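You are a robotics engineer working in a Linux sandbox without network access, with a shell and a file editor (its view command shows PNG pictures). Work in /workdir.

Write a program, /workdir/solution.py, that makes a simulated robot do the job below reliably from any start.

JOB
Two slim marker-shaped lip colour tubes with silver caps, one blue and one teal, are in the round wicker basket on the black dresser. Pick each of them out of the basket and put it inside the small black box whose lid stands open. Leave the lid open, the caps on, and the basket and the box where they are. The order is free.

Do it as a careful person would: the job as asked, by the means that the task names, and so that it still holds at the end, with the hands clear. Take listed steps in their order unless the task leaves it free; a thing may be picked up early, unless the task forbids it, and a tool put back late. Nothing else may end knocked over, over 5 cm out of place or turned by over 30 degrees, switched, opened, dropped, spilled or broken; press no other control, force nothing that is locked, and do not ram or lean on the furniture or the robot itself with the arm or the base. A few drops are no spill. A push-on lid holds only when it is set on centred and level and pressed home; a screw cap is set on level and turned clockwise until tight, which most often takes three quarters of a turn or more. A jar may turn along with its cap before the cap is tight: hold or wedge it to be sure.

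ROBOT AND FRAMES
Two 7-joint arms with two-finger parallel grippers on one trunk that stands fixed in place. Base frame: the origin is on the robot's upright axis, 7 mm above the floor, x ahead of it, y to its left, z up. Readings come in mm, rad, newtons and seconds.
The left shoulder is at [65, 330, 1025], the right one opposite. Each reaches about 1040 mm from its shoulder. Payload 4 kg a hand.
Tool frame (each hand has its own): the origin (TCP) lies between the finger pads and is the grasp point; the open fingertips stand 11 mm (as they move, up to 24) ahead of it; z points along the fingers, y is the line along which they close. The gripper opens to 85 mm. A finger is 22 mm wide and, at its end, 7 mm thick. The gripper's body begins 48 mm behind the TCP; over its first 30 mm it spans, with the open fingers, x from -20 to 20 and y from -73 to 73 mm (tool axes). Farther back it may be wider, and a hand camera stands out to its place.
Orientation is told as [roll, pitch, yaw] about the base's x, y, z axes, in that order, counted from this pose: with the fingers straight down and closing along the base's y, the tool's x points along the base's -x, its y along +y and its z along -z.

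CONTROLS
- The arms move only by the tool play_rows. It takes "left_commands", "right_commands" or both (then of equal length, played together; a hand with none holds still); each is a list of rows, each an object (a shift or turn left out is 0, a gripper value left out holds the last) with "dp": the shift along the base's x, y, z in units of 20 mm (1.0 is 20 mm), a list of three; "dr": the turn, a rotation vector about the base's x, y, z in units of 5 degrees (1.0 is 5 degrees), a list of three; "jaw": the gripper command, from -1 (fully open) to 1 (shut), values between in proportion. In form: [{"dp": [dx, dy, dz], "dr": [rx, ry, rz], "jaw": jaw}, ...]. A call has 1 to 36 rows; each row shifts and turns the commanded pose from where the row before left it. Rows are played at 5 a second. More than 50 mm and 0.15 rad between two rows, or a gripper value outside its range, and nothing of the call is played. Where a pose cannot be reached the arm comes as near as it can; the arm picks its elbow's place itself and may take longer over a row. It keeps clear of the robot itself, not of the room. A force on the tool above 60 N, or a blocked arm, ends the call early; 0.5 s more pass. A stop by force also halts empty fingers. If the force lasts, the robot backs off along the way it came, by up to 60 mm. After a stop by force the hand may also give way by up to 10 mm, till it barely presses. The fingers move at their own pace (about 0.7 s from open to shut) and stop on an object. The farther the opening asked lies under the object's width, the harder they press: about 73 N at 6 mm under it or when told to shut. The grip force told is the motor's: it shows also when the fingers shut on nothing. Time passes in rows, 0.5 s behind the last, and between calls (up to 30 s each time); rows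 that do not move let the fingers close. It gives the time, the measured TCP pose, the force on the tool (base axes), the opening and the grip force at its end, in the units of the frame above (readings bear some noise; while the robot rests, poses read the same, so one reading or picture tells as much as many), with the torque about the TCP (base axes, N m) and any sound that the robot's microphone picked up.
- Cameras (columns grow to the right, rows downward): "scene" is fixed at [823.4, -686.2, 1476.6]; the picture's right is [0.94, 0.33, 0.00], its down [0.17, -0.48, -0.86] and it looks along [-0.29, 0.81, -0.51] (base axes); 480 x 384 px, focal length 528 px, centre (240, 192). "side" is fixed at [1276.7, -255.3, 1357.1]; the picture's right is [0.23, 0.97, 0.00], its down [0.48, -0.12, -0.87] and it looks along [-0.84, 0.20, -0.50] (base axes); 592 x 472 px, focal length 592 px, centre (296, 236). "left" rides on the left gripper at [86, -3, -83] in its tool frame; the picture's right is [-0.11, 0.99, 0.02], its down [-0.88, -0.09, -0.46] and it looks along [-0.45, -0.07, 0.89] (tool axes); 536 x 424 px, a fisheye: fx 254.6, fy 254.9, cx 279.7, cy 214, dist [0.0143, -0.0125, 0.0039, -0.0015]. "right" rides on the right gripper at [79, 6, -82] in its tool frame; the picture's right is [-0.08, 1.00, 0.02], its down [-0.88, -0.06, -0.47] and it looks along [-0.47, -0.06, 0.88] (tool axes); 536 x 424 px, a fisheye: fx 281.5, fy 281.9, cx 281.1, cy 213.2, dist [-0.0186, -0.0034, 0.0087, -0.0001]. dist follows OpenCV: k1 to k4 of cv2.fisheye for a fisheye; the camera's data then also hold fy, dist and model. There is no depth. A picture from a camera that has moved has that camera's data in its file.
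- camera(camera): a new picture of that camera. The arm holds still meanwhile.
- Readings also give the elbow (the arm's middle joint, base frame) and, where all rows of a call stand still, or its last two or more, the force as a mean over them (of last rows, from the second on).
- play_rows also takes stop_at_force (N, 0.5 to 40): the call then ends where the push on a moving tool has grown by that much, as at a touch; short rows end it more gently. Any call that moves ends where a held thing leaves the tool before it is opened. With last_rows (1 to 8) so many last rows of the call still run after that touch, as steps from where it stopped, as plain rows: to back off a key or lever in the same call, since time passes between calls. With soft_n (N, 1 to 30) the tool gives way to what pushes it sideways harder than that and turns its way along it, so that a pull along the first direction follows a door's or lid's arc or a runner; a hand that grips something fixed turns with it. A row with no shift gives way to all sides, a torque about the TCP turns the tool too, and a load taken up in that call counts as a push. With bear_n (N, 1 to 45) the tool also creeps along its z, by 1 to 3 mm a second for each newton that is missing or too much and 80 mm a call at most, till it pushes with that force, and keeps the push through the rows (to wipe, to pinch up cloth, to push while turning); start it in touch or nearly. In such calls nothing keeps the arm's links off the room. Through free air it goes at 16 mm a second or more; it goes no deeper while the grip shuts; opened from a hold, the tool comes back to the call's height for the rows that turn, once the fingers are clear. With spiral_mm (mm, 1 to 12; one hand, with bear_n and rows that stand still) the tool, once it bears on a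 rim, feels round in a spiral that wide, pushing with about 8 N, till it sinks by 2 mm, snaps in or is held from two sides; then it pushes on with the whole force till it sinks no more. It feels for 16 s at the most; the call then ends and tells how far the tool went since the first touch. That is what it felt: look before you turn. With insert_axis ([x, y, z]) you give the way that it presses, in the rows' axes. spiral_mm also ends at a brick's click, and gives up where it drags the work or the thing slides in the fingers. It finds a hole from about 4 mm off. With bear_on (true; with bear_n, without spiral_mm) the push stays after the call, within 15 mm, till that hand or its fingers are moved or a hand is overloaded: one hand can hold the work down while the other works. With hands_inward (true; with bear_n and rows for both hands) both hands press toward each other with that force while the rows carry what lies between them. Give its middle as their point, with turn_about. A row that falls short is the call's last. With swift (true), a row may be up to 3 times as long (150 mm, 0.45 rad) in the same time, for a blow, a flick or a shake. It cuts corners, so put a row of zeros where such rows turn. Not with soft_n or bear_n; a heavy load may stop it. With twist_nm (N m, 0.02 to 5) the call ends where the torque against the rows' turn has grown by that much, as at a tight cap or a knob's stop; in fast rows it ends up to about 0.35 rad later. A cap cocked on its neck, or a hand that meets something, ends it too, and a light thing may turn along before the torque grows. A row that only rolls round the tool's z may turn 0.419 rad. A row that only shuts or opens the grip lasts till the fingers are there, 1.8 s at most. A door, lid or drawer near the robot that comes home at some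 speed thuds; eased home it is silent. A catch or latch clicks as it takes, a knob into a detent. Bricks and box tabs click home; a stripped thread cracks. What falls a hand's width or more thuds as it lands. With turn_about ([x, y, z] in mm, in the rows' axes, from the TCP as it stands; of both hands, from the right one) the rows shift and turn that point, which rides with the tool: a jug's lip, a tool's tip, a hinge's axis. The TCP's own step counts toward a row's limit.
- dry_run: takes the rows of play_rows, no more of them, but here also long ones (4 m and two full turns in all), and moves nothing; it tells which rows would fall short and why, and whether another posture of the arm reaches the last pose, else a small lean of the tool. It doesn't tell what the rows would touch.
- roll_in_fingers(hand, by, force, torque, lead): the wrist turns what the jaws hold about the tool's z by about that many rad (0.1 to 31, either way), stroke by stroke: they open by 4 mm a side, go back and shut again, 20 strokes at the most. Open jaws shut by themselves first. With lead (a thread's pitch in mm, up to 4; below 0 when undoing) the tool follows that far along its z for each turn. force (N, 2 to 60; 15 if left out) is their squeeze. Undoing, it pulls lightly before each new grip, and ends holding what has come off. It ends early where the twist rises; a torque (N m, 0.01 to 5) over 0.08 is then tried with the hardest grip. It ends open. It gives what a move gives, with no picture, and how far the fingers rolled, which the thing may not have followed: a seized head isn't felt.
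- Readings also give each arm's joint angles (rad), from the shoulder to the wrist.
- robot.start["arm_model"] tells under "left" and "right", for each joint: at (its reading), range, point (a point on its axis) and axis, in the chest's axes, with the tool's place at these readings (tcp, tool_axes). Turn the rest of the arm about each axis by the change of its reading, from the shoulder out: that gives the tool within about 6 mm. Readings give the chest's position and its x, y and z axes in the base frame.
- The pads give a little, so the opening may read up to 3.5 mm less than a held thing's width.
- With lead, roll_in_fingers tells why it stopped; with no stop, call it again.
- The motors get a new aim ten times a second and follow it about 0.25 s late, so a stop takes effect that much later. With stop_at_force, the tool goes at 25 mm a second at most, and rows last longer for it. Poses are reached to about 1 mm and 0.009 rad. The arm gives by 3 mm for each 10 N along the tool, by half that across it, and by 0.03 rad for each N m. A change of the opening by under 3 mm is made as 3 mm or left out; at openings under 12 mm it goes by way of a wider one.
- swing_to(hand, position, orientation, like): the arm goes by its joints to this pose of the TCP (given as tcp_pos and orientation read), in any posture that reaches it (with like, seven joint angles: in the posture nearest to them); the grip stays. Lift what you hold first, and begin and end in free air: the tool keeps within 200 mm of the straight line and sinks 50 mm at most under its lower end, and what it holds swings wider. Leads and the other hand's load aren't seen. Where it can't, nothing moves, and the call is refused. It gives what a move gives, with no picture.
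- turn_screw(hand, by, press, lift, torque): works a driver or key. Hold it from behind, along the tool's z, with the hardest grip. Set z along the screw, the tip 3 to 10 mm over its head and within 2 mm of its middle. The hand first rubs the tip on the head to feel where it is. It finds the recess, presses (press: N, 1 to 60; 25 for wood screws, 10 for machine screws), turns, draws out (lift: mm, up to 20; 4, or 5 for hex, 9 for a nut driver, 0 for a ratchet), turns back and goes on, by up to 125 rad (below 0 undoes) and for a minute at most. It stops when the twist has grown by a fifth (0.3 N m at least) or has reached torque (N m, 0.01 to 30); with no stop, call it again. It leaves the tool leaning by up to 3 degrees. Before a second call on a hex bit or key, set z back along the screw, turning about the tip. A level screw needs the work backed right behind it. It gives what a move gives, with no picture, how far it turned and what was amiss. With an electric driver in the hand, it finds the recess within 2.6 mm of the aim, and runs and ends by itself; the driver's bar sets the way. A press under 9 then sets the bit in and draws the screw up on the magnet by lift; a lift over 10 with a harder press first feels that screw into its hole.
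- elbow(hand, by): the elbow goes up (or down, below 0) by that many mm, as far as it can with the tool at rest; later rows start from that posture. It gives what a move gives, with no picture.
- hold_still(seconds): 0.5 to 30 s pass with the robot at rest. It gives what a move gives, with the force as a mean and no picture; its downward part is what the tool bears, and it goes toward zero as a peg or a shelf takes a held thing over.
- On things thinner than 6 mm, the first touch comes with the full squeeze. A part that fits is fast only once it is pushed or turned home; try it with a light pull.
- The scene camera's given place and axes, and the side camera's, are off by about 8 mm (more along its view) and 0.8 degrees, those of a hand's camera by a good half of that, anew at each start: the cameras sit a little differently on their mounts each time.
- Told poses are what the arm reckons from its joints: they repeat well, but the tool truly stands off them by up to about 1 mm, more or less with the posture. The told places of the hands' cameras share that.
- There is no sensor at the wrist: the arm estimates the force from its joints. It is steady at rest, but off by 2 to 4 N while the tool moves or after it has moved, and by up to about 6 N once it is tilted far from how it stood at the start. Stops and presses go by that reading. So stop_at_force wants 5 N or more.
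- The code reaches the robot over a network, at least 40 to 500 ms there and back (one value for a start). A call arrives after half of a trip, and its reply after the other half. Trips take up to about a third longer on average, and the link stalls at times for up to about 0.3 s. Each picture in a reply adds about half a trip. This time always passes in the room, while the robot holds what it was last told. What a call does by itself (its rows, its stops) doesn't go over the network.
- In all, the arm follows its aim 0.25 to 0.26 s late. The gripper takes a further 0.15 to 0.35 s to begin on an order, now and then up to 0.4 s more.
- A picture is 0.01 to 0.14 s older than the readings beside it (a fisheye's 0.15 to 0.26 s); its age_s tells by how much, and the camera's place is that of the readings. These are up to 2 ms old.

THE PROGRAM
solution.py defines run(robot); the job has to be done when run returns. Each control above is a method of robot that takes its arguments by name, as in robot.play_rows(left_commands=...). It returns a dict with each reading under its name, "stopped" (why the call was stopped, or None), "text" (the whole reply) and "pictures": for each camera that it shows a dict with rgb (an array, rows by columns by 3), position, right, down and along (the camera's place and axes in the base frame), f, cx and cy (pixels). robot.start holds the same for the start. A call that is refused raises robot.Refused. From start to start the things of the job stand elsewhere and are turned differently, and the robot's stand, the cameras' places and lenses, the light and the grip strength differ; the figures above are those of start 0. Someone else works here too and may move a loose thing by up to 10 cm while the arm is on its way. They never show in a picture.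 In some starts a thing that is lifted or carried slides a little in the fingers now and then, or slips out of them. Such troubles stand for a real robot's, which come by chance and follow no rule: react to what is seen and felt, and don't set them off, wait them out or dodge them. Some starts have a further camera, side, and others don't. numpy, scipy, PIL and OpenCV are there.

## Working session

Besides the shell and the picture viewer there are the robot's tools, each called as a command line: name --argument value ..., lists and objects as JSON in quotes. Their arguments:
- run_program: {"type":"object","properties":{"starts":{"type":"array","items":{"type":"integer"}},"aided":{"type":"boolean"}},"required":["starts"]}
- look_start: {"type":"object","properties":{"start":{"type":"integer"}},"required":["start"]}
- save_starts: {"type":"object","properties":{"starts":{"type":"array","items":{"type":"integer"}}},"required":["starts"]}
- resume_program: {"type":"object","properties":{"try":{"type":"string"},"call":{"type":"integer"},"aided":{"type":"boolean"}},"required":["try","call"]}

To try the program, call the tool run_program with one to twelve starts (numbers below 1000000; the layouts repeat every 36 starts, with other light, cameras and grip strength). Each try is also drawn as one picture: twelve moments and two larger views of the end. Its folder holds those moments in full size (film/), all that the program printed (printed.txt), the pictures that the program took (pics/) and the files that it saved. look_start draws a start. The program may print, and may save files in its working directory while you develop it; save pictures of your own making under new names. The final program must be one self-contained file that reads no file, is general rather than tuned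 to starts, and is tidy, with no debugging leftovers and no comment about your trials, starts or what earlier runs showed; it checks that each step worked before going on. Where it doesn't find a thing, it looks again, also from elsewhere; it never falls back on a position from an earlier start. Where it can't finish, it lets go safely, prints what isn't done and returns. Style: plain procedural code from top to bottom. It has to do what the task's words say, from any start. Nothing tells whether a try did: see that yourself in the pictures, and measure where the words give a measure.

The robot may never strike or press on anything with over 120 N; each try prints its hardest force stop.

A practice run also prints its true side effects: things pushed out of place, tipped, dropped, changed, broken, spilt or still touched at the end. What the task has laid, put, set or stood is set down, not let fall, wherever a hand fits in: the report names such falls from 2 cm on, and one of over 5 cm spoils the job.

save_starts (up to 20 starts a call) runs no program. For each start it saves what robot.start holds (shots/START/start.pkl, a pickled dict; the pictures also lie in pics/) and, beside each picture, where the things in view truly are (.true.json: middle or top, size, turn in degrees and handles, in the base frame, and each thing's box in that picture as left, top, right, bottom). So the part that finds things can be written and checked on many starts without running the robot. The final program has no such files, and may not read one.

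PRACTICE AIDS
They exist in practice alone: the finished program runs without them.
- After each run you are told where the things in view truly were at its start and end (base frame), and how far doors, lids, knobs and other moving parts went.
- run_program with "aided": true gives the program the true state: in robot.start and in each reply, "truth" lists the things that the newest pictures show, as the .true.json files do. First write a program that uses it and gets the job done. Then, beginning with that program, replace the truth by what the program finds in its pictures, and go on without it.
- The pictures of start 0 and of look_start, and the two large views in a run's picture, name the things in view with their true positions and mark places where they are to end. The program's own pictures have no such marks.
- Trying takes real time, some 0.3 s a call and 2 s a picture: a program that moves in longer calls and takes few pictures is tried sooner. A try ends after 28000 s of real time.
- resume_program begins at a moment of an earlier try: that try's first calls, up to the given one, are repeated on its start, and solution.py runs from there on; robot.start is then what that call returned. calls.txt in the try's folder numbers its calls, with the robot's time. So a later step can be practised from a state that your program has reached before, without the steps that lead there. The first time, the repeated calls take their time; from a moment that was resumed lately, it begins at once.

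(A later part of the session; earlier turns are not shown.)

View /workdir/pics/m1.png

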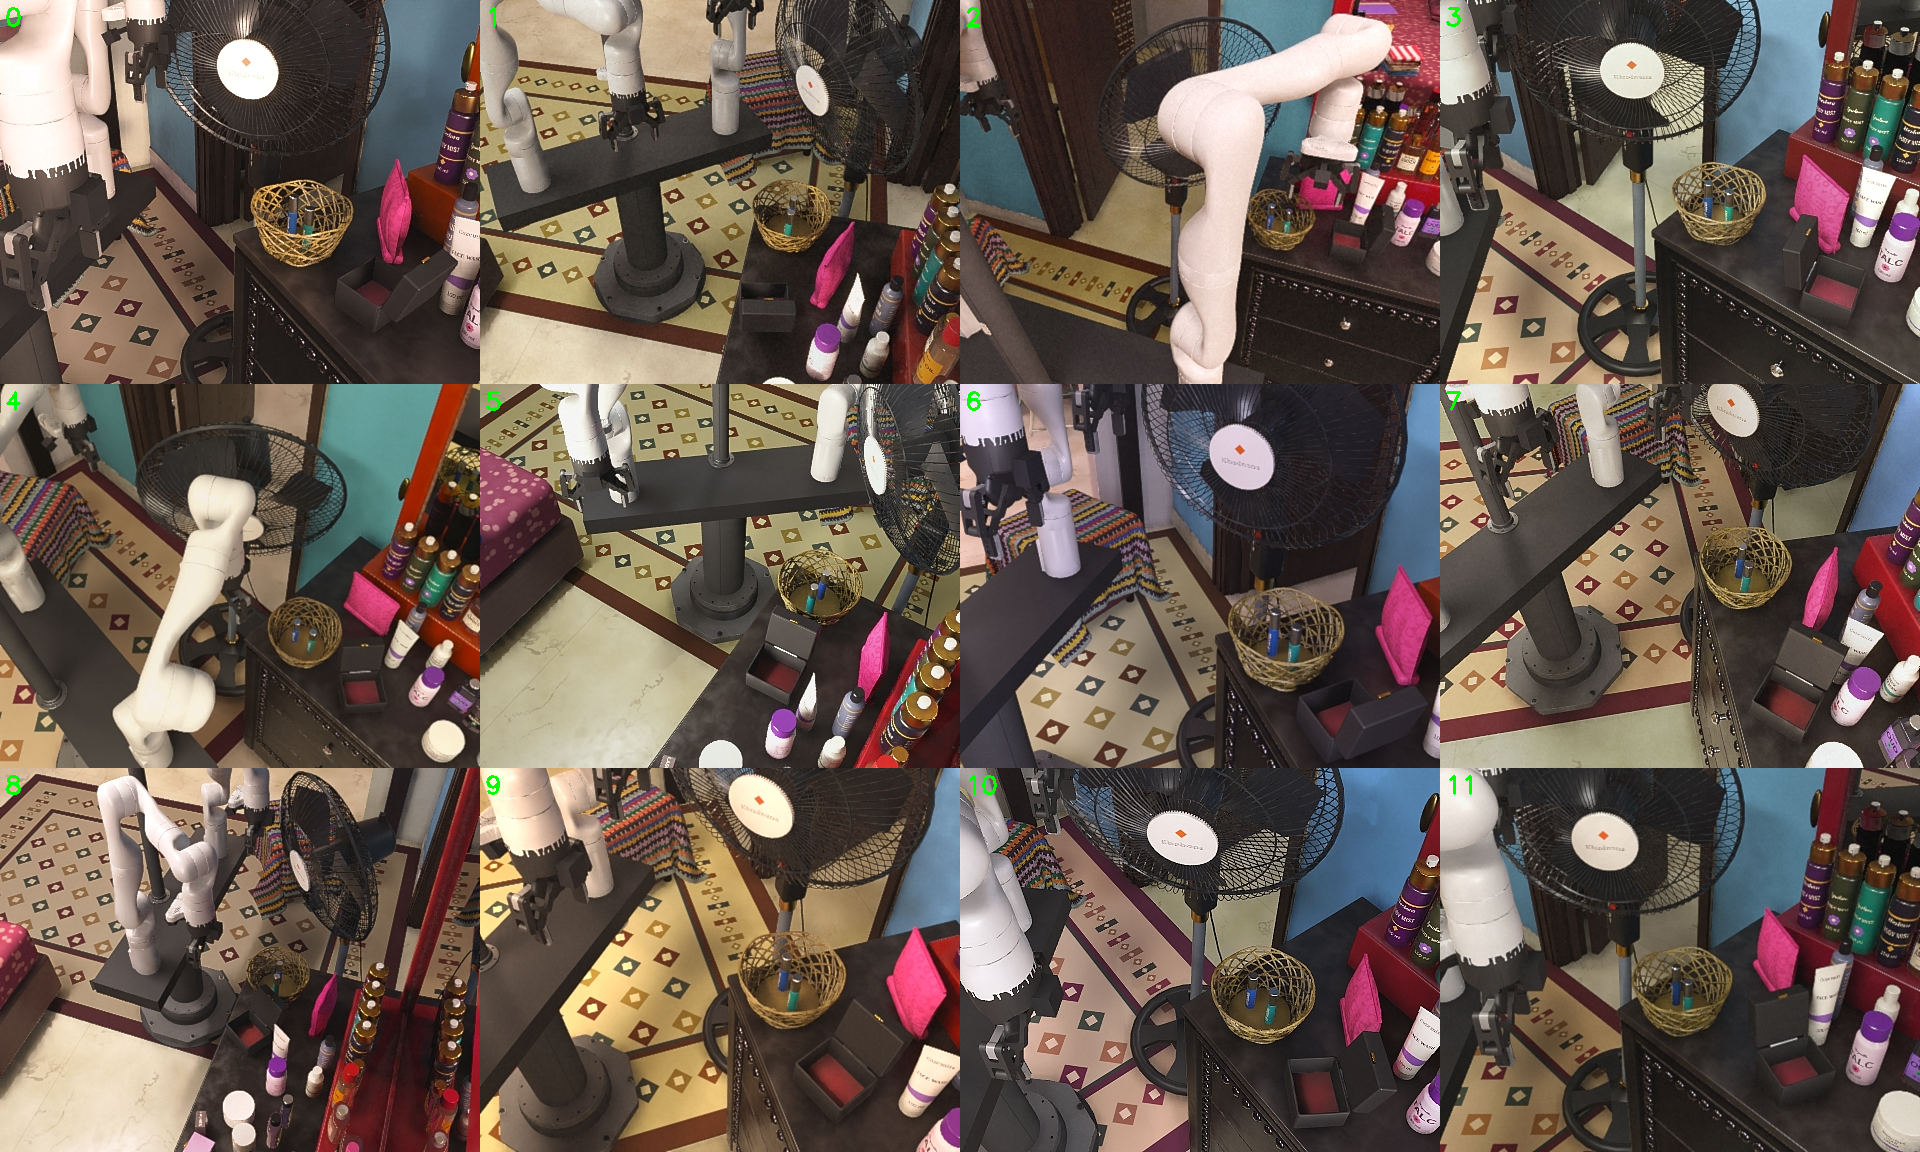

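```bash
cd /workdir; cat > summ.py <<'E'
import pickle,json,glob,os,sys
import numpy as np
def truth(i):
    T={}
    for f in glob.glob(f'shots/{i}/pics/*.true.json'):
        for t in json.load(open(f))['things']:
            key=(t['name'],tuple(t.get('centre',t.get('top'))))
            T.setdefault(key,t)
    return list(T.values())
I=lambda v:[int(x) for x in v]
if __name__=='__main__':
  names=set()
  for i in range(40):
    s=pickle.load(open(f'shots/{i}/start.pkl','rb'))
    T=truth(i)
    names|={t['name'] for t in T}
    o=f"{i} {'S' if 'side' in s['pictures'] else '-'} L{I(s['left_tcp_pos'])} R{I(s['right_tcp_pos'])}"
    for t in T:
        if t['name']=='bangle box' and 'top' in t: o+=f" box{I(t['top'])} y{t['yaw']:.0f}"
    for t in T:
        if t['name']=='wicker basket': o+=f" bas{I(t['centre'])} y{t['yaw']:.0f}"
    for t in T:
        if t['name']=='lip gloss': o+=f" g{I(t['centre'])} t{t['tilt']}"
    for t in T:
        if t['name']=='pedestal fan head': o+=f" fan{I(t['centre'])}"
    print(o.replace(', ',','))
  print(names)
  for i in (2,3,4):
    for t in truth(i):
        if 'box' in t['name']: print(i,t)
E
python3 summ.py
```

```text
0 S L[309,212,1108] R[499,-335,1109] box[820,15,867] y-121 bas[659,133,911] y-40 g[640,149,904] t0 g[678,117,904] t0 fan[495,369,1170]
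1 S L[294,234,1240] R[449,-98,1110] box[846,31,868] y-117 bas[669,204,912] y-40 g[649,220,905] t0 g[688,188,905] t0 fan[507,426,1171]
2 S L[373,335,1166] R[344,-485,1166] box[517,-615,883] y179 bas[510,-420,926] y-101 g[515,-395,920] t0 g[506,-444,920] t0 fan[583,-145,1185]
3 S L[329,182,1204] R[365,-88,1181] box[905,-70,865] y58 g[703,166,902] t0 g[742,135,902] t0 fan[562,385,1168]
4 S L[373,335,1129] R[313,-336,1216] box[527,-602,865] y-39 bas[523,-400,909] y-80 g[518,-375,902] t0 g[527,-424,902] t0 fan[577,-92,1168]
5 S L[278,560,1129] R[499,-335,1129] box[832,-8,872] y52 g[635,145,909] t0 g[670,109,909] t0 fan[501,351,1175]
6 S L[354,125,1205] R[351,-133,1157] g[682,67,902] t0 g[724,39,902] t0 fan[575,330,1168]
7 S L[421,185,1147] R[351,-132,1194] box[872,-93,874] y2 bas[658,110,918] y-45 g[640,128,911] t0 g[676,92,911] t0 fan[506,376,1177]
8 S L[370,-66,1170] R[376,-500,1133] box[522,-555,864] y-32 bas[547,-359,908] y-83 g[544,-334,901] t0 g[550,-384,901] t0 fan[599,-64,1167]
9 S L[352,131,1203] R[362,-99,1150] box[797,-54,875] y-29 bas[670,86,919] y-51 g[654,106,912] t0 g[685,67,912] t0 fan[552,340,1178]
10 S L[344,152,1239] R[402,-221,1169] box[799,-114,866] y-79 g[676,67,903] t0 g[715,36,903] t0 fan[538,296,1169]
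11 S L[336,170,1203] R[423,-179,1122] box[837,-61,880] y20 bas[644,111,924] y-63 g[633,133,917] t0 g[656,89,917] t0 fan[504,366,1183]
12 S L[355,121,1179] R[352,-131,1205] box[815,-106,878] y-139 bas[681,13,922] y-31 g[660,26,915] t0 g[703,0,915] t0 fan[567,267,1181]
13 S L[401,224,1142] R[453,-75,1116] box[822,48,874] y-5 bas[670,183,918] y-55 g[655,203,911] t0 g[684,162,911] t0 fan[501,435,1177]
14 S L[327,185,1252] R[352,-130,1211] g[682,126,917] t0 g[716,88,917] t0 fan[563,349,1183]
15 S L[342,156,1193] R[349,-140,1160] box[821,-47,864] y-61 g[673,103,901] t0 g[704,64,901] t0 fan[540,352,1167]
16 S L[373,335,1128] R[357,-408,1171]
17 S L[324,191,1146] R[430,-159,1114] box[835,-21,872] y-134 bas[666,116,916] y-38 g[646,132,909] t0 g[685,101,909] t0 fan[523,367,1175]
18 S L[327,186,1204] R[374,-335,1128] box[870,-29,868] y-101 bas[626,177,912] y-42 g[607,194,905] t0 g[644,161,905] t0 fan[477,410,1171]
19 S L[284,245,1243] R[374,-38,1157] box[813,153,871] y-121 bas[637,188,914] y-50 g[621,208,908] t0 g[653,169,908] t0 fan[468,437,1173]
20 S L[336,169,1233] R[439,-133,1120] box[754,-89,877] y-131 bas[637,65,921] y-69 g[628,88,914] t0 g[646,41,914] t0 fan[512,328,1180]
21 S L[373,335,1129] R[367,-400,1197] box[478,-559,883] y175 bas[518,-387,927] y-98 g[522,-363,920] t0 g[515,-412,920] t0 fan[595,-106,1186]
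22 S L[312,209,1177] R[356,-119,1165] box[825,-9,879] y-51 g[691,153,916] t0 g[723,115,916] t0 fan[545,392,1181]
23 S L[423,179,1124] R[356,-120,1196] box[905,-83,882] y65 bas[749,79,926] y-53 g[734,99,919] t0 g[764,59,919] t0 fan[581,353,1185]
24 S L[373,335,1129] R[388,-445,1180] box[547,-598,866] y1 bas[543,-383,910] y-106 g[549,-359,903] t0 g[536,-407,903] t0 fan[597,-113,1169]
25 S L[415,196,1161] R[355,-123,1193] box[870,-98,874] y130 bas[691,151,918] y-52 g[676,171,911] t0 g[707,132,911] t0 fan[539,398,1177]
26 S L[418,192,1126] R[334,-173,1223] box[894,-151,884] y158 bas[715,70,928] y-64 g[704,92,921] t0 g[727,47,921] t0 fan[593,334,1187]
27 S L[375,-18,1238] R[378,-389,1158] box[569,-594,866] y6 bas[559,-349,910] y-73 g[552,-325,903] t0 g[566,-373,903] t0 fan[619,-82,1169]
28 S L[318,201,1134] R[362,-101,1141] box[817,-51,867] y100 bas[638,120,911] y-38 g[619,135,904] t0 g[658,105,904] t0 fan[514,367,1170]
29 S L[376,-8,1194] R[419,-493,1112] box[605,-560,871] y174 bas[603,-355,914] y-99 g[607,-331,908] t0 g[599,-380,908] t0 fan[625,-81,1173]
30 S L[374,-39,1227] R[373,-503,1125] box[505,-571,884] y-74 bas[537,-367,928] y-76 g[531,-343,921] t0 g[543,-391,921] t0 fan[596,-80,1187]
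31 S L[329,180,1224] R[371,-63,1204] box[833,13,875] y-113 g[637,215,912] t0 g[683,196,912] t0 fan[487,427,1178]
32 S L[411,205,1142] R[447,-101,1121] bas[734,144,923] y-34 g[713,158,916] t0 g[755,131,916] t0 fan[563,382,1182]
33 S L[439,135,1112] R[426,-170,1145] box[863,-113,871] y114 bas[686,10,915] y-41 g[667,26,908] t0 g[705,-7,908] t0 fan[576,275,1174]
34 S L[342,155,1189] R[413,-202,1136] box[720,-95,871] y178 g[713,101,908] t0 g[706,52,908] t0
35 S L[373,334,1129] R[407,-526,1116] box[496,-622,874] y178 bas[504,-361,918] y-73 g[496,-337,911] t0 g[511,-385,911] t0
36 S L[411,205,1109] R[373,-336,1129] box[819,15,867] y-121 bas[659,133,911] y-40 g[640,149,904] t0 g[678,117,904] t0 fan[495,369,1170]
37 S L[400,226,1131] R[444,-116,1110] box[846,31,868] y-117 bas[669,204,912] y-40 g[649,220,905] t0 g[688,188,905] t0 fan[507,426,1171]
38 S L[373,336,1128] R[332,-430,1207] box[517,-615,883] y179 bas[510,-420,926] y-101 g[515,-395,920] t0 g[506,-444,920] t0 fan[583,-145,1185]
39 S L[408,210,1140] R[438,-139,1135] box[905,-70,865] y58 bas[723,151,909] y-39 g[703,166,902] t0 g[742,135,902] t0 fan[562,385,1168]
{'pedestal fan swing knob', 'face wash tube cap', 'pedestal fan blades', 'body lotion bottle cap', 'bangle box', 'make-up pouch', 'bangle box lid', 'talc bottle cap', 'hair serum bottle', 'wicker basket', 'body mist pump', 'hair serum bottle cap', 'pedestal fan neck', 'talc bottle', 'pedestal fan head', 'pedestal fan speed switch', 'face wash tube', 'lip gloss', 'lip gloss cap'}
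2 {'name': 'bangle box', 'top': [517.0, -615.0, 883.0], 'size': [93.0, 76.0], 'yaw': 179.0}
2 {'name': 'bangle box lid', 'centre': [516.0, -682.0, 975.0], 'handles': [[516.0, -675.0, 1023.0]], 'moves': 'turns', 'axis': [1.0, -0.03, 0.0], 'pivot': [516.0, -659.0, 934.0], 'now': 98.2, 'shut_open': [0.0, 110.0], 'box': [447, 291, 517, 364]}
2 {'name': 'bangle box', 'centre': [517.0, -615.0, 906.0], 'size': [105.0, 88.0, 55.0], 'yaw': 179.0, 'tilt': 0, 'foot_top_z': [879.0, 934.0], 'box': [404, 311, 484, 380]}
3 {'name': 'bangle box', 'top': [905.0, -70.0, 865.0], 'size': [93.0, 76.0], 'yaw': 58.0}
4 {'name': 'bangle box', 'top': [527.0, -602.0, 865.0], 'size': [93.0, 76.0], 'yaw': -39.0}
4 {'name': 'bangle box lid', 'centre': [572.0, -545.0, 954.0], 'handles': [[573.0, -544.0, 1001.0]], 'moves': 'turns', 'axis': [-0.78, 0.62, 0.0], 'pivot': [554.0, -567.0, 916.0], 'now': 107.3, 'shut_open': [0.0, 110.0], 'box': [444, 251, 509, 310]}
```

View /workdir/pics/m2.png

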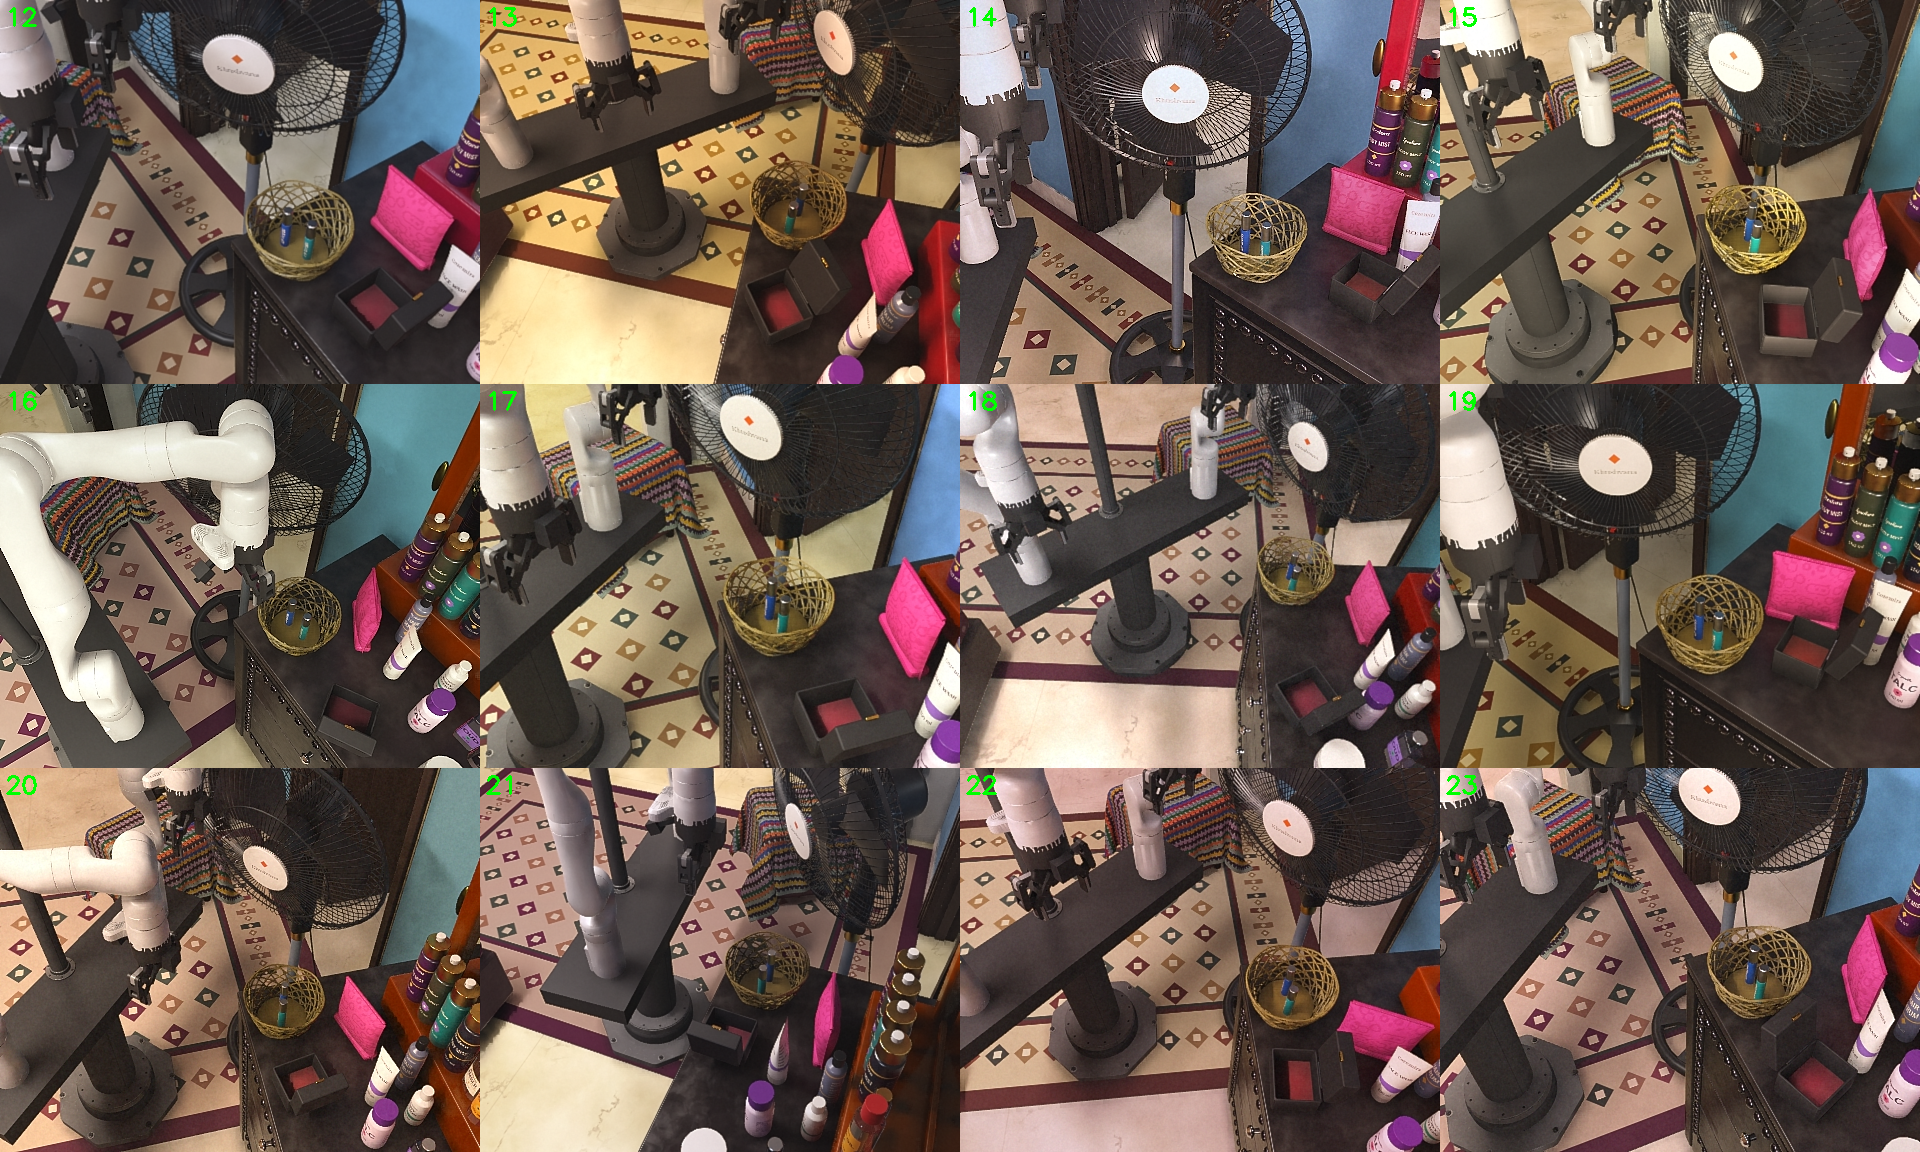

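View /workdir/pics/m3.png

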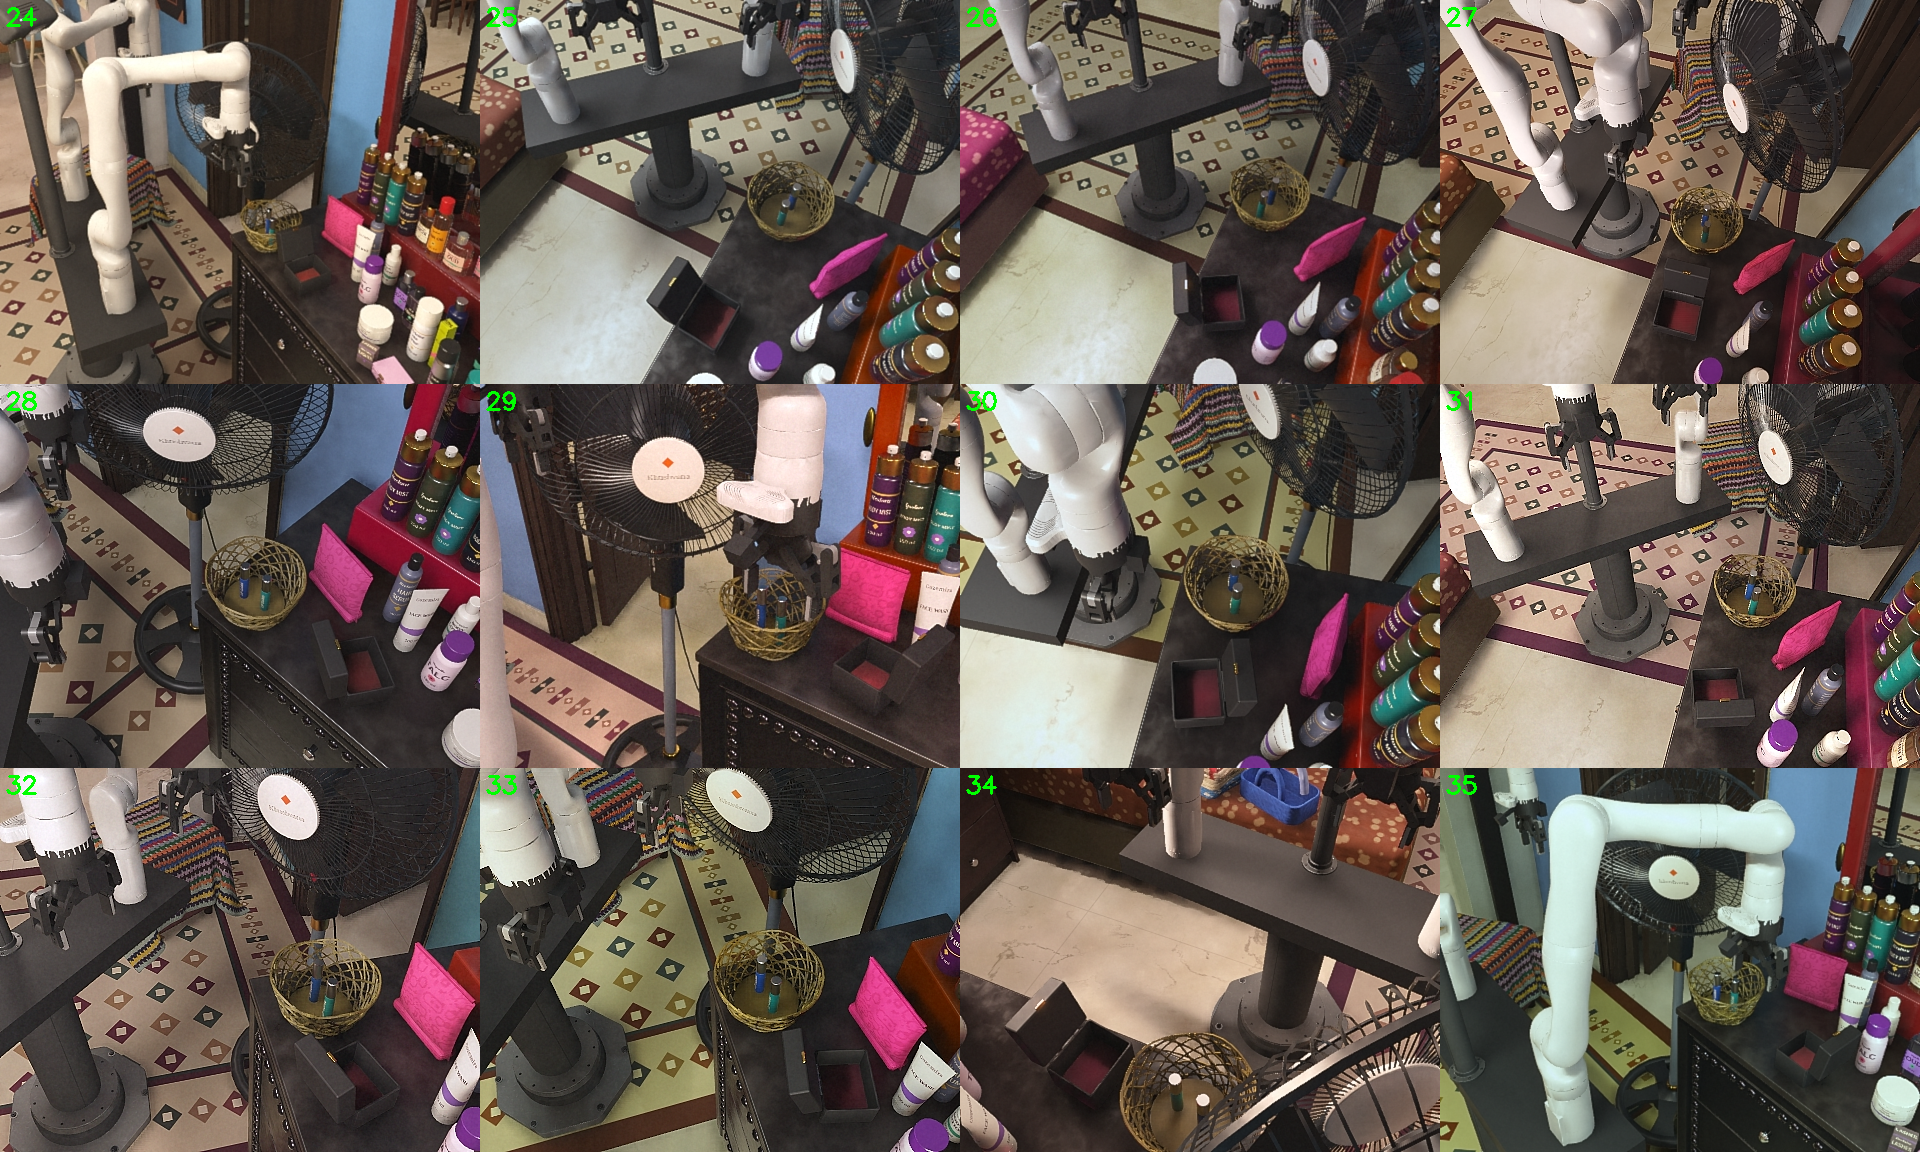

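```bash
cd /workdir; cat > kin.py <<'E'
import numpy as np
from scipy.spatial.transform import Rotation as Rot
def fk(model,q,chest=np.array([0,0,1025.])):
    R=np.eye(3); t=np.zeros(3); pts=[]; axes=[]
    for at,p,a,qi in zip(model['at'],model['point'],model['axis'],q):
        p=R@np.array(p)+t; a=R@np.array(a); a/=np.linalg.norm(a)
        pts.append(p+chest); axes.append(a)
        D=Rot.from_rotvec(a*(qi-at)).as_matrix()
        R=D@R; t=D@(t-p)+p
    return R@np.array(model['tcp'])+t+chest, R@np.array(model['tool_axes']).T, np.array(pts), np.array(axes)
E
python3 - <<'E'
import pickle,numpy as np
from kin import *
from summ import truth
np.set_printoptions(precision=2,suppress=True,linewidth=200)
for i in range(40):
    s=pickle.load(open(f'shots/{i}/start.pkl','rb'))
    c=s['pictures']['right']
    R0=np.diag([-1,1,-1.]);R=Rot.from_euler('xyz',s['right_orientation']).as_matrix()@R0
    print(i,np.array(s['right_joint angles']),np.array(s['right_elbow']).astype(int),(R.T@(c['position']-s['right_tcp_pos'])).round(),R.T@c['along'],c['f'],[ (t['now']) for t in truth(i) if t['name']=='bangle box lid'])
m=s['arm_model']['right']
print(fk(m,[0,0,0,0,0,0,0]))
print(fk(m,[0,0.5,0,1.2,0,0.9,0]))
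for i in range(40):
    for t in truth(i):
        if t['name'] in('make-up pouch','talc bottle','talc bottle cap','face wash tube','hair serum bottle','hair serum bottle cap','body mist pump','body lotion bottle cap'): print(i,t['name'],t['centre'],t.get('size'),t.get('foot_top_z'))
E
```

```text
0 [ 0.62  0.39  0.99  1.32 -0.32  1.6  -2.82] [ 199 -240 1412] [ 79.   6. -82.] [-0.47 -0.06  0.88] 281.5 []
1 [ 0.27  0.36 -0.41  1.23  0.14  1.57  2.48] [ 204 -296 1419] [ 84.  -2. -81.] [-0.45 -0.05  0.89] 263.4 []
2 [-0.42  0.02  0.09  1.45 -0.    1.67 -2.63] [  68 -338 1444] [ 79.   0. -82.] [-0.46 -0.07  0.89] 258.3 [98.2]
3 [ 0.66  0.19 -0.01  1.21  0.    1.74  2.48] [ 125 -284 1437] [ 78.  -5. -78.] [-0.5  -0.01  0.86] 271.1 []
4 [ 1.61 -0.44  0.93  1.44  0.37  1.95  2.56] [  74 -502 1408] [ 80.  -4. -81.] [-0.41 -0.05  0.91] 266.9 [107.3]
5 [ 0.61  0.39  0.99  1.25 -0.32  1.66 -2.83] [ 199 -244 1413] [ 76.  -1. -79.] [-0.5  -0.02  0.87] 277.0 []
6 [ 0.51  0.1  -0.09  1.4   0.01  1.65  2.54] [  96 -315 1444] [ 82.  -4. -77.] [-0.47  0.01  0.88] 274.0 []
7 [ 0.54  0.11 -0.06  1.27  0.01  1.76  2.54] [ 101 -312 1442] [ 77.   3. -77.] [-0.37 -0.01  0.93] 257.7 []
8 [-0.07  0.11  0.49  1.48 -0.05  1.57 -2.58] [ 107 -340 1443] [ 78.  -1. -77.] [-0.38  0.01  0.93] 254.1 [110.0]
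9 [ 0.58  0.16 -0.08  1.35  0.01  1.63  2.48] [ 120 -297 1439] [ 76.   6. -81.] [-0.47  0.    0.88] 243.5 []
10 [-0.56  0.27 -1.18  1.32  0.25  1.72  2.57] [ 144 -395 1431] [ 80.  -5. -81.] [-0.39  0.04  0.92] 258.4 []
11 [ 0.03  0.22 -0.47  1.39  0.1   1.55  2.65] [ 149 -333 1435] [ 83.  -2. -80.] [-0.44  0.06  0.9 ] 248.6 []
12 [ 0.55  0.11 -0.05  1.23  0.01  1.8   2.54] [ 103 -310 1442] [ 74.  -2. -78.] [-0.48  0.01  0.88] 272.9 []
13 [ 0.45  0.39 -0.19  1.16  0.07  1.6   2.51] [ 204 -265 1415] [ 80.  -1. -82.] [-0.39  0.04  0.92] 279.7 []
14 [ 0.57  0.12 -0.03  1.2   0.    1.82  2.54] [ 105 -308 1443] [ 79.   6. -81.] [-0.37  0.05  0.93] 259.3 []
15 [ 0.22  0.09 -0.4   1.4   0.04  1.65  2.52] [  96 -328 1444] [ 76.   1. -80.] [-0.39  0.04  0.92] 273.7 []
16 [-2.09 -0.25 -1.41  1.44 -0.26  1.74 -2.49] [ 105 -228 1431] [ 77.   3. -76.] [-0.39 -0.02  0.92] 274.8 []
17 [-0.    0.27 -0.59  1.37  0.15  1.55  2.57] [ 171 -337 1430] [ 79.   6. -76.] [-0.49 -0.04  0.87] 266.7 []
18 [ 1.96 -0.65  1.11  1.62  0.59  1.8   2.35] [ 164 -558 1362] [ 76.  -5. -80.] [-0.4  -0.    0.92] 251.5 []
19 [ 0.76  0.28  0.02  1.17 -0.01  1.69  2.4 ] [ 147 -253 1429] [ 79.  -4. -77.] [-0.37  0.05  0.93] 247.6 []
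20 [ 0.09  0.32 -0.57  1.29  0.17  1.58  2.51] [ 190 -325 1425] [ 79.   1. -82.] [-0.38 -0.02  0.93] 276.7 [99.5]
21 [ 0.18  0.01  0.41  1.37 -0.    1.77 -2.91] [  65 -334 1446] [ 84.  -4. -82.] [-0.4  -0.02  0.91] 230.1 [99.8]
22 [ 0.6   0.12 -0.02  1.35  0.    1.67  2.52] [ 105 -305 1442] [ 78.   5. -78.] [-0.36  0.05  0.93] 286.7 []
23 [ 0.6   0.13 -0.02  1.23  0.    1.77  2.52] [ 109 -302 1441] [ 79.  -4. -82.] [-0.48 -0.05  0.87] 246.9 []
24 [ 0.57  0.11  1.06  1.36 -0.1   1.72 -2.67] [ 108 -309 1442] [ 84.  -1. -81.] [-0.49 -0.05  0.87] 262.2 [110.0]
25 [ 0.58  0.13 -0.03  1.25  0.    1.77  2.53] [ 107 -305 1441] [ 77.  -5. -82.] [-0.46  0.03  0.89] 283.2 []
26 [0.52 0.03 0.   1.25 0.   1.85 2.63] [  74 -328 1445] [ 79.  -4. -80.] [-0.48 -0.02  0.87] 278.2 []
27 [ 0.01  0.02  0.21  1.48 -0.01  1.64 -2.95] [  69 -335 1445] [ 78.   6. -78.] [-0.42  0.01  0.91] 272.7 [101.3]
28 [ 0.64  0.15 -0.    1.39  0.    1.6   2.5 ] [ 114 -296 1441] [ 79.   3. -80.] [-0.41  0.01  0.91] 247.8 [97.9]
29 [ 0.12  0.22  0.71  1.44 -0.14  1.53 -2.55] [ 155 -326 1435] [ 84.  -4. -82.] [-0.45  0.05  0.89] 266.5 [101.1]
30 [ 0.    0.1   0.58  1.51 -0.06  1.55 -2.56] [ 107 -336 1442] [ 85.  -1. -81.] [-0.4   0.07  0.91] 275.0 [97.8]
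31 [ 0.69  0.26 -0.02  1.05  0.01  1.83  2.43] [ 144 -267 1432] [ 79.  -4. -76.] [-0.4   0.06  0.91] 266.5 []
32 [ 0.24  0.36 -0.45  1.2   0.15  1.61  2.48] [ 205 -300 1418] [ 83.   3. -82.] [-0.47 -0.05  0.88] 262.0 [99.8]
33 [ 0.02  0.25 -0.53  1.29  0.12  1.64  2.62] [ 160 -335 1434] [ 79.  -3. -78.] [-0.36  0.04  0.93] 265.3 [110.0]
34 [-0.43  0.28 -1.06  1.39  0.25  1.61  2.54] [ 157 -384 1431] [ 82.  -1. -82.] [-0.37 -0.01  0.93] 274.6 [106.9]
35 [-0.07  0.21  0.58  1.42 -0.12  1.54 -2.5 ] [ 151 -343 1434] [ 81.  -2. -82.] [-0.35  0.01  0.94] 266.5 [98.8]
36 [-1.9  -0.35 -1.36  1.57 -0.34  1.64 -2.62] [  99 -185 1418] [ 83.  -4. -82.] [-0.48  0.03  0.87] 259.5 []
37 [ 0.17  0.35 -0.51  1.27  0.17  1.56  2.49] [ 199 -312 1422] [ 84.   1. -80.] [-0.37  0.03  0.93] 273.0 []
38 [-0.33 -0.04  0.03  1.38  0.    1.8  -2.79] [  43 -330 1445] [ 82.   2. -77.] [-0.51 -0.02  0.86] 265.6 [98.2]
39 [ 0.1   0.31 -0.54  1.25  0.16  1.63  2.53] [ 184 -324 1426] [ 80.   4. -83.] [-0.35  0.04  0.93] 276.0 []
(array([  59.96, -328.78, 2069.56]), array([[-1., -0., -0.],
       [ 0., -1.,  0.],
       [-0.,  0.,  1.]]), array([[  60.  , -330.  ,  896.6 ],
       [  59.97, -335.32, 1025.  ],
       [  59.95, -341.73, 1235.4 ],
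       [  60.03, -335.41, 1445.74],
       [  60.02, -329.01, 1654.13],
       [  60.01, -328.84, 1760.06],
       [  60.02, -328.71, 1927.56]]), array([[ 0.,  0.,  1.],
       [-0.,  1.,  0.],
       [-0., -0., -1.],
       [-0.,  1., -0.],
       [-0., -0., -1.],
       [-0.,  1., -0.],
       [ 0., -0., -1.]]))
(array([ 733.03, -328.75, 1088.55]), array([[ 0.86,  0.  ,  0.52],
       [ 0.  , -1.  ,  0.  ],
       [ 0.52,  0.  , -0.86]]), array([[  60.  , -330.  ,  896.6 ],
       [  59.97, -335.32, 1025.  ],
       [ 160.83, -341.72, 1209.65],
       [ 261.74, -335.4 , 1394.2 ],
       [ 468.4 , -328.99, 1367.37],
       [ 573.44, -328.82, 1353.73],
       [ 659.78, -328.69, 1210.2 ]]), array([[ 0.  ,  0.  ,  1.  ],
       [-0.  ,  1.  ,  0.  ],
       [-0.48, -0.  , -0.88],
       [-0.  ,  1.  , -0.  ],
       [-0.99, -0.  ,  0.13],
       [-0.  ,  1.  , -0.  ],
       [-0.52, -0.  ,  0.86]]))
2 face wash tube [633.0, -647.0, 971.0] [57.0, 40.0, 168.0] [888.0, 1055.0]
2 make-up pouch [679.0, -532.0, 954.0] None None
2 talc bottle cap [597.0, -762.0, 1000.0] [46.0, 46.0, 30.0] [985.0, 1015.0]
2 hair serum bottle cap [704.0, -657.0, 1050.0] [22.0, 22.0, 26.0] [1037.0, 1063.0]
2 talc bottle [597.0, -762.0, 940.0] [52.0, 52.0, 122.0] [879.0, 1001.0]
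8 face wash tube [632.0, -606.0, 953.0] [57.0, 40.0, 168.0] [869.0, 1037.0]
8 talc bottle cap [646.0, -678.0, 981.0] [46.0, 46.0, 30.0] [966.0, 996.0]
8 talc bottle [646.0, -678.0, 921.0] [52.0, 52.0, 122.0] [860.0, 983.0]
21 face wash tube [599.0, -608.0, 972.0] [57.0, 40.0, 168.0] [888.0, 1056.0]
21 make-up pouch [675.0, -495.0, 954.0] None None
21 body mist pump [788.0, -481.0, 1188.0] None None
21 talc bottle cap [589.0, -723.0, 1000.0] [46.0, 46.0, 30.0] [985.0, 1015.0]
21 hair serum bottle cap [707.0, -639.0, 1051.0] [22.0, 22.0, 26.0] [1038.0, 1064.0]
24 make-up pouch [731.0, -499.0, 937.0] None None
24 face wash tube [693.0, -646.0, 955.0] [57.0, 40.0, 168.0] [871.0, 1039.0]
24 hair serum bottle cap [765.0, -611.0, 1034.0] [22.0, 22.0, 26.0] [1021.0, 1047.0]
24 talc bottle cap [667.0, -725.0, 983.0] [46.0, 46.0, 30.0] [968.0, 998.0]
24 body mist pump [835.0, -461.0, 1171.0] None None
27 hair serum bottle cap [741.0, -553.0, 1034.0] [22.0, 22.0, 26.0] [1021.0, 1047.0]
27 make-up pouch [731.0, -424.0, 938.0] None None
29 face wash tube [728.0, -596.0, 959.0] [57.0, 40.0, 168.0] [876.0, 1043.0]
29 make-up pouch [747.0, -467.0, 942.0] None None
29 talc bottle cap [726.0, -689.0, 988.0] [46.0, 46.0, 30.0] [973.0, 1003.0]
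29 talc bottle [726.0, -689.0, 928.0] [52.0, 52.0, 122.0] [867.0, 989.0]
30 talc bottle cap [613.0, -696.0, 1001.0] [46.0, 46.0, 30.0] [986.0, 1016.0]
30 face wash tube [647.0, -632.0, 973.0] [57.0, 40.0, 168.0] [889.0, 1057.0]
30 hair serum bottle cap [708.0, -599.0, 1051.0] [22.0, 22.0, 26.0] [1038.0, 1064.0]
30 talc bottle [613.0, -696.0, 941.0] [52.0, 52.0, 122.0] [880.0, 1002.0]
35 talc bottle cap [606.0, -714.0, 991.0] [46.0, 46.0, 30.0] [976.0, 1006.0]
35 face wash tube [651.0, -624.0, 963.0] [57.0, 40.0, 168.0] [879.0, 1047.0]
35 talc bottle [606.0, -714.0, 931.0] [52.0, 52.0, 122.0] [870.0, 993.0]
35 hair serum bottle cap [722.0, -613.0, 1042.0] [22.0, 22.0, 26.0] [1029.0, 1055.0]
35 make-up pouch [701.0, -481.0, 945.0] None None
35 body lotion bottle cap [706.0, -692.0, 984.0] [23.0, 23.0, 26.0] [971.0, 997.0]
35 hair serum bottle [722.0, -613.0, 957.0] [38.0, 38.0, 173.0] [870.0, 1043.0]
38 face wash tube [633.0, -647.0, 971.0] [57.0, 40.0, 168.0] [888.0, 1055.0]
38 make-up pouch [679.0, -532.0, 954.0] None None
```

```bash
cd /workdir; cat > solution.py <<'E'
import numpy as np, pickle, time
from scipy.spatial.transform import Rotation as Rot
R0=np.diag([-1.,1,-1])
SH=np.array([60.,-330,1025])
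def tool(az,tilt): return Rot.from_euler('xyz',[0,np.radians(tilt),np.radians(az+180)]).as_matrix()@R0
def pose(r): return np.array(r['right_tcp_pos']),Rot.from_euler('xyz',r['right_orientation']).as_matrix()@R0
def ori(R): return Rot.from_matrix(R@R0).as_euler('xyz').tolist()
def azim(p): return np.degrees(np.arctan2(p[1]-SH[1],p[0]-SH[0]))
def run(robot):
    S={'r':robot.start}
    np.set_printoptions(precision=2,suppress=True,linewidth=200)
    T={}
    def upd(r):
        for t in r.get('truth',[]) if isinstance(r.get('truth',[]),list) else []:
            print('   ',t) if 'gloss' in t['name'] or 'bangle' in t['name'] else None
    print(type(robot.start['truth']))
    tr=robot.start['truth']
    if isinstance(tr,dict): print(tr.keys()); tr=tr['things']
    def move(p1,R1,step=40,jaw=None,**kw):
        p,R=pose(S['r']); d=np.array(p1)-p; w=Rot.from_matrix(R1@R.T).as_rotvec()
        n=int(max(1,np.ceil(np.linalg.norm(d)/step),np.ceil(np.linalg.norm(w)/0.13)))
        rows=[{'dp':(d/n/20).tolist(),'dr':(np.degrees(w)/n/5).tolist()} for _ in range(n)]
        if jaw is not None: rows[0]['jaw']=jaw
        r=robot.play_rows(right_commands=rows,**kw); S['r']=r
        p,R=pose(r)
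        print('move',r['time_s'],np.array(p1),'err',p-p1,np.degrees(Rot.from_matrix(R1@R.T).as_rotvec()),r['stopped'],np.array(r['right_joint angles']),'F',r['right_wrist_force'],'o',r['right_opening'],r['right_gripper_force'],list(r.get('pictures',{})))
        return r
    def jaw(mm):
        r=robot.play_rows(right_commands=[{'jaw':1-2*mm/85}]); S['r']=r
        print('jaw',mm,r['time_s'],r['right_opening'],r['right_gripper_force'],r['right_wrist_force'],r['stopped'])
    def cam(c='right'):
        r=robot.camera(camera=c); print('cam',c,r.get('time_s'),list(r['pictures'])); return r
    r=robot.swing_to(hand='right',position=[480,-330,1180],orientation=ori(tool(0,35)),like=[0,0,0,1.4,0,1.2,0]); S['r']=r
    print(r['text']); print(r.keys())
    r=cam(); print(r['text']); print(r.keys()); cam('scene')
    tubes=[np.array(t['centre']) for t in tr if t['name']=='lip gloss']
    box=[t for t in tr if t['name']=='bangle box' and 'top' in t][0]
    b=np.array(box['top']); z0=b[2]-4
    m=np.mean(tubes,0)
    for c in (m,b):
        for daz,t,back,h in ((0,45,60,220),(25,45,30,200),(-25,45,30,200)):
            az=azim(c)+daz; u=np.array([np.cos(np.radians(az)),np.sin(np.radians(az)),0])
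            r=move([*(c-back*u)[:2],z0+h],tool(az,t)); cam()
    print(r['text'])
    yaw=np.radians(box['yaw']); ex=np.array([np.cos(yaw),np.sin(yaw),0]); ey=np.array([-ex[1],ex[0],0])
    slots=sorted([b+25*ex-15*ey,b-25*ex-15*ey],key=lambda s:-np.linalg.norm((s-SH)[:2]))
    tubes.sort(key=lambda s:s[1])
    for tube,slot in zip(tubes,slots):
        g=np.array([tube[0],tube[1],z0+5+78]); R=tool(azim(g),35)
        tcp=g-6*R[:,2]
        move(tcp+[0,0,100],R,jaw=1-2*45/85); cam()
        move(tcp-50*R[:,2],R); cam()
        move(tcp,R,step=15); cam(); cam('scene')
        jaw(15); cam()
        move(tcp+[0,0,120],R,step=25); cam(); cam('scene')
        R=tool(azim(slot),35); tcp=slot+[0,0,78]-6*R[:,2]
        move(tcp+[0,0,120],R,step=30); cam()
        move(tcp+[0,0,12],R,step=20); cam()
        r=move(tcp+[0,0,-6],R,step=3,stop_at_force=5); print(r['text']); cam(); cam('scene')
        jaw(34); cam()
        p,_=pose(S['r'])
        move(p+[0,0,100],R,step=20); cam()
E
```

```text
(no output)
```

run_program --starts '[0]' --aided true

```text
start 0: the program ran to its end; ended at 71 s after 61 calls; force stops 0; side effects: none; picture: runs/003_start0/film.png
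truly, at the start (base frame, mm): lip gloss middle [640.0, 149.0, 904.0], turned -40.0 degrees; bangle box top [820.0, 15.0, 867.0], turned -121.0 degrees; lip gloss middle [678.0, 117.0, 904.0], turned -40.0 degrees; pedestal fan head middle [495.0, 369.0, 1170.0], turned to 0.2 degrees (shut 0.0, open -22.0); pedestal fan blades middle [495.0, 375.0, 1171.0], turned to -0.0 degrees (shut 0.0, open 360.0); pedestal fan neck middle [482.0, 504.0, 1053.0], turned to 0.0 degrees (shut 0.0, open -75.0); lip gloss cap middle [640.0, 149.0, 949.0], turned -40.0 degrees; pedestal fan speed switch middle [459.0, 470.0, 883.0], slid to 0.0 (shut 0.0, open 60.0); wicker basket middle [659.0, 133.0, 911.0], turned -40.0 degrees; lip gloss cap middle [678.0, 117.0, 949.0], turned -40.0 degrees
truly, at the end (base frame, mm): 
truly, parts that move: pedestal fan head turns from 0 (shut) to -22 (open) degrees: 0.2 at the start, 0.2 to 0.2 on the way, 0.2 at the end; pedestal fan blades turns from 0 (shut) to 360 (open) degrees: -0 at the start, -0 to -0 on the way, -0 at the end; pedestal fan neck turns from 0 (shut) to -75 (open) degrees: 0 at the start, 0 to 0 on the way, 0 at the end; pedestal fan speed switch slides from 0 (shut) to 60 (open) mm: 0 at the start, 0 to 0 on the way, 0 at the end; bangle box lid turns from 0 (shut) to 110 (open) degrees: 106.4 at the start, 106.4 to 106.4 on the way, 106.4 at the end; body mist pump slides from 0 (shut) to 5 (open) mm: -0 at the start, -0 to -0 on the way, -0 at the end
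 0.64 -0.09  1.31  0.09  0.58 -0.06] F [-1.2, 0.2, 0.2] o 45.1 0.0 []
cam right None ['right']
move 54.1 [637.35 146.81 950.91] err [-0.15  0.09 -0.71] [ 0.4  -0.18  0.  ] None [ 0.65  0.75 -0.08  1.24  0.1   0.55 -0.07] F [-0.1, -0.9, 0.0] o 45.1 0.1 []
cam right None ['right']
cam scene None ['scene']
jaw 15 56.2 18.0 27.7 [-0.5, -0.6, 0.3] None
cam right None ['right']
move 58.3 [ 637.35  146.81 1070.91] err [-0.35 -0.21 -0.51] [0.21 0.04 0.  ] None [ 0.64  0.67 -0.1   1.01  0.09  0.86 -0.04] F [-0.2, -0.4, -0.3] o 18.0 27.1 []
cam right None ['right']
cam scene None ['scene']
move 61.4 [ 791.13   -0.12 1069.91] err [ 0.47  1.32 -0.21] [-0.54  0.39 -0.45] None [ 0.4   0.83 -0.05  0.71  0.03  0.98 -0.01] F [-1.9, -0.4, -0.9] o 18.0 27.0 []
cam right None ['right']
move 63.8 [791.13  -0.12 961.91] err [ 0.37 -0.88  0.19] [-0.08 -0.4   0.14] None [ 0.4   0.87 -0.04  0.95  0.04  0.71 -0.02] F [-0.9, 0.0, 0.1] o 18.0 27.3 []
cam right None ['right']
move 66.6 [791.13  -0.12 943.91] err [0.17 0.82 6.09] [0.3  0.14 0.24] stopped in row 7 (right hand): the force on the tool changed by as much as was asked; the commanded pose now lies on the row's line, as far along as the tool got [ 0.41  0.88 -0.03  0.98  0.05  0.67 -0.03] F [0.7, 0.2, 1.2] o 18.0 27.1 []
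time_s: 66.6
left_tcp_pos: [309.8, 212.7, 1109.0]
left_orientation: [0.0, 0.002, -0.002]
left_wrist_force: [0.5, -1.6, -1.6]
left_torque: [0.2, 0.01, 0.08]
left_opening: 85.1
left_gripper_force: 0.1
left_joint angles: [1.541, -0.201, 0.906, 1.763, 0.157, 1.506, 2.487]
left_elbow: [64.9, 409.1, 1438.1]
right_tcp_pos: [791.3, 0.7, 950.0]
right_orientation: [0.007, 0.611, -2.718]
right_wrist_force: [0.7, 0.2, 1.2]
right_torque: [-0.12, 0.18, 0.01]
right_opening: 18.0
right_gripper_force: 27.1
right_joint angles: [0.412, 0.878, -0.031, 0.984, 0.051, 0.667, -0.033]
right_elbow: [358.9, -204.9, 1294.0]
right joints allow a turn about the tool's z of: [3.491, -3.491]
chest position: [0.1, 0.2, 1024.9]
chest axes: [[1.0, 0.0, 0.0], [0.0, 1.0, 0.0], [0.0, 0.0, 1.0]]
stopped in row 7 (right hand): the force on the tool changed by as much as was asked; the commanded pose now lies on the row's line, as far along as the tool got
cam right None ['right']
cam scene None ['scene']
jaw 34 68.7 34.3 0.2 [0.8, 0.1, 0.6] None
cam right None ['right']
move 71.0 [ 791.3    0.7 1049.9] err [-0.9 -0.9 -0.7] [-0.28 -0.06  0.22] None [ 0.41  0.83 -0.04  0.77  0.04  0.93 -0.02] F [0.0, -0.5, 0.2] o 34.3 0.1 []
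cam right None ['right']
```

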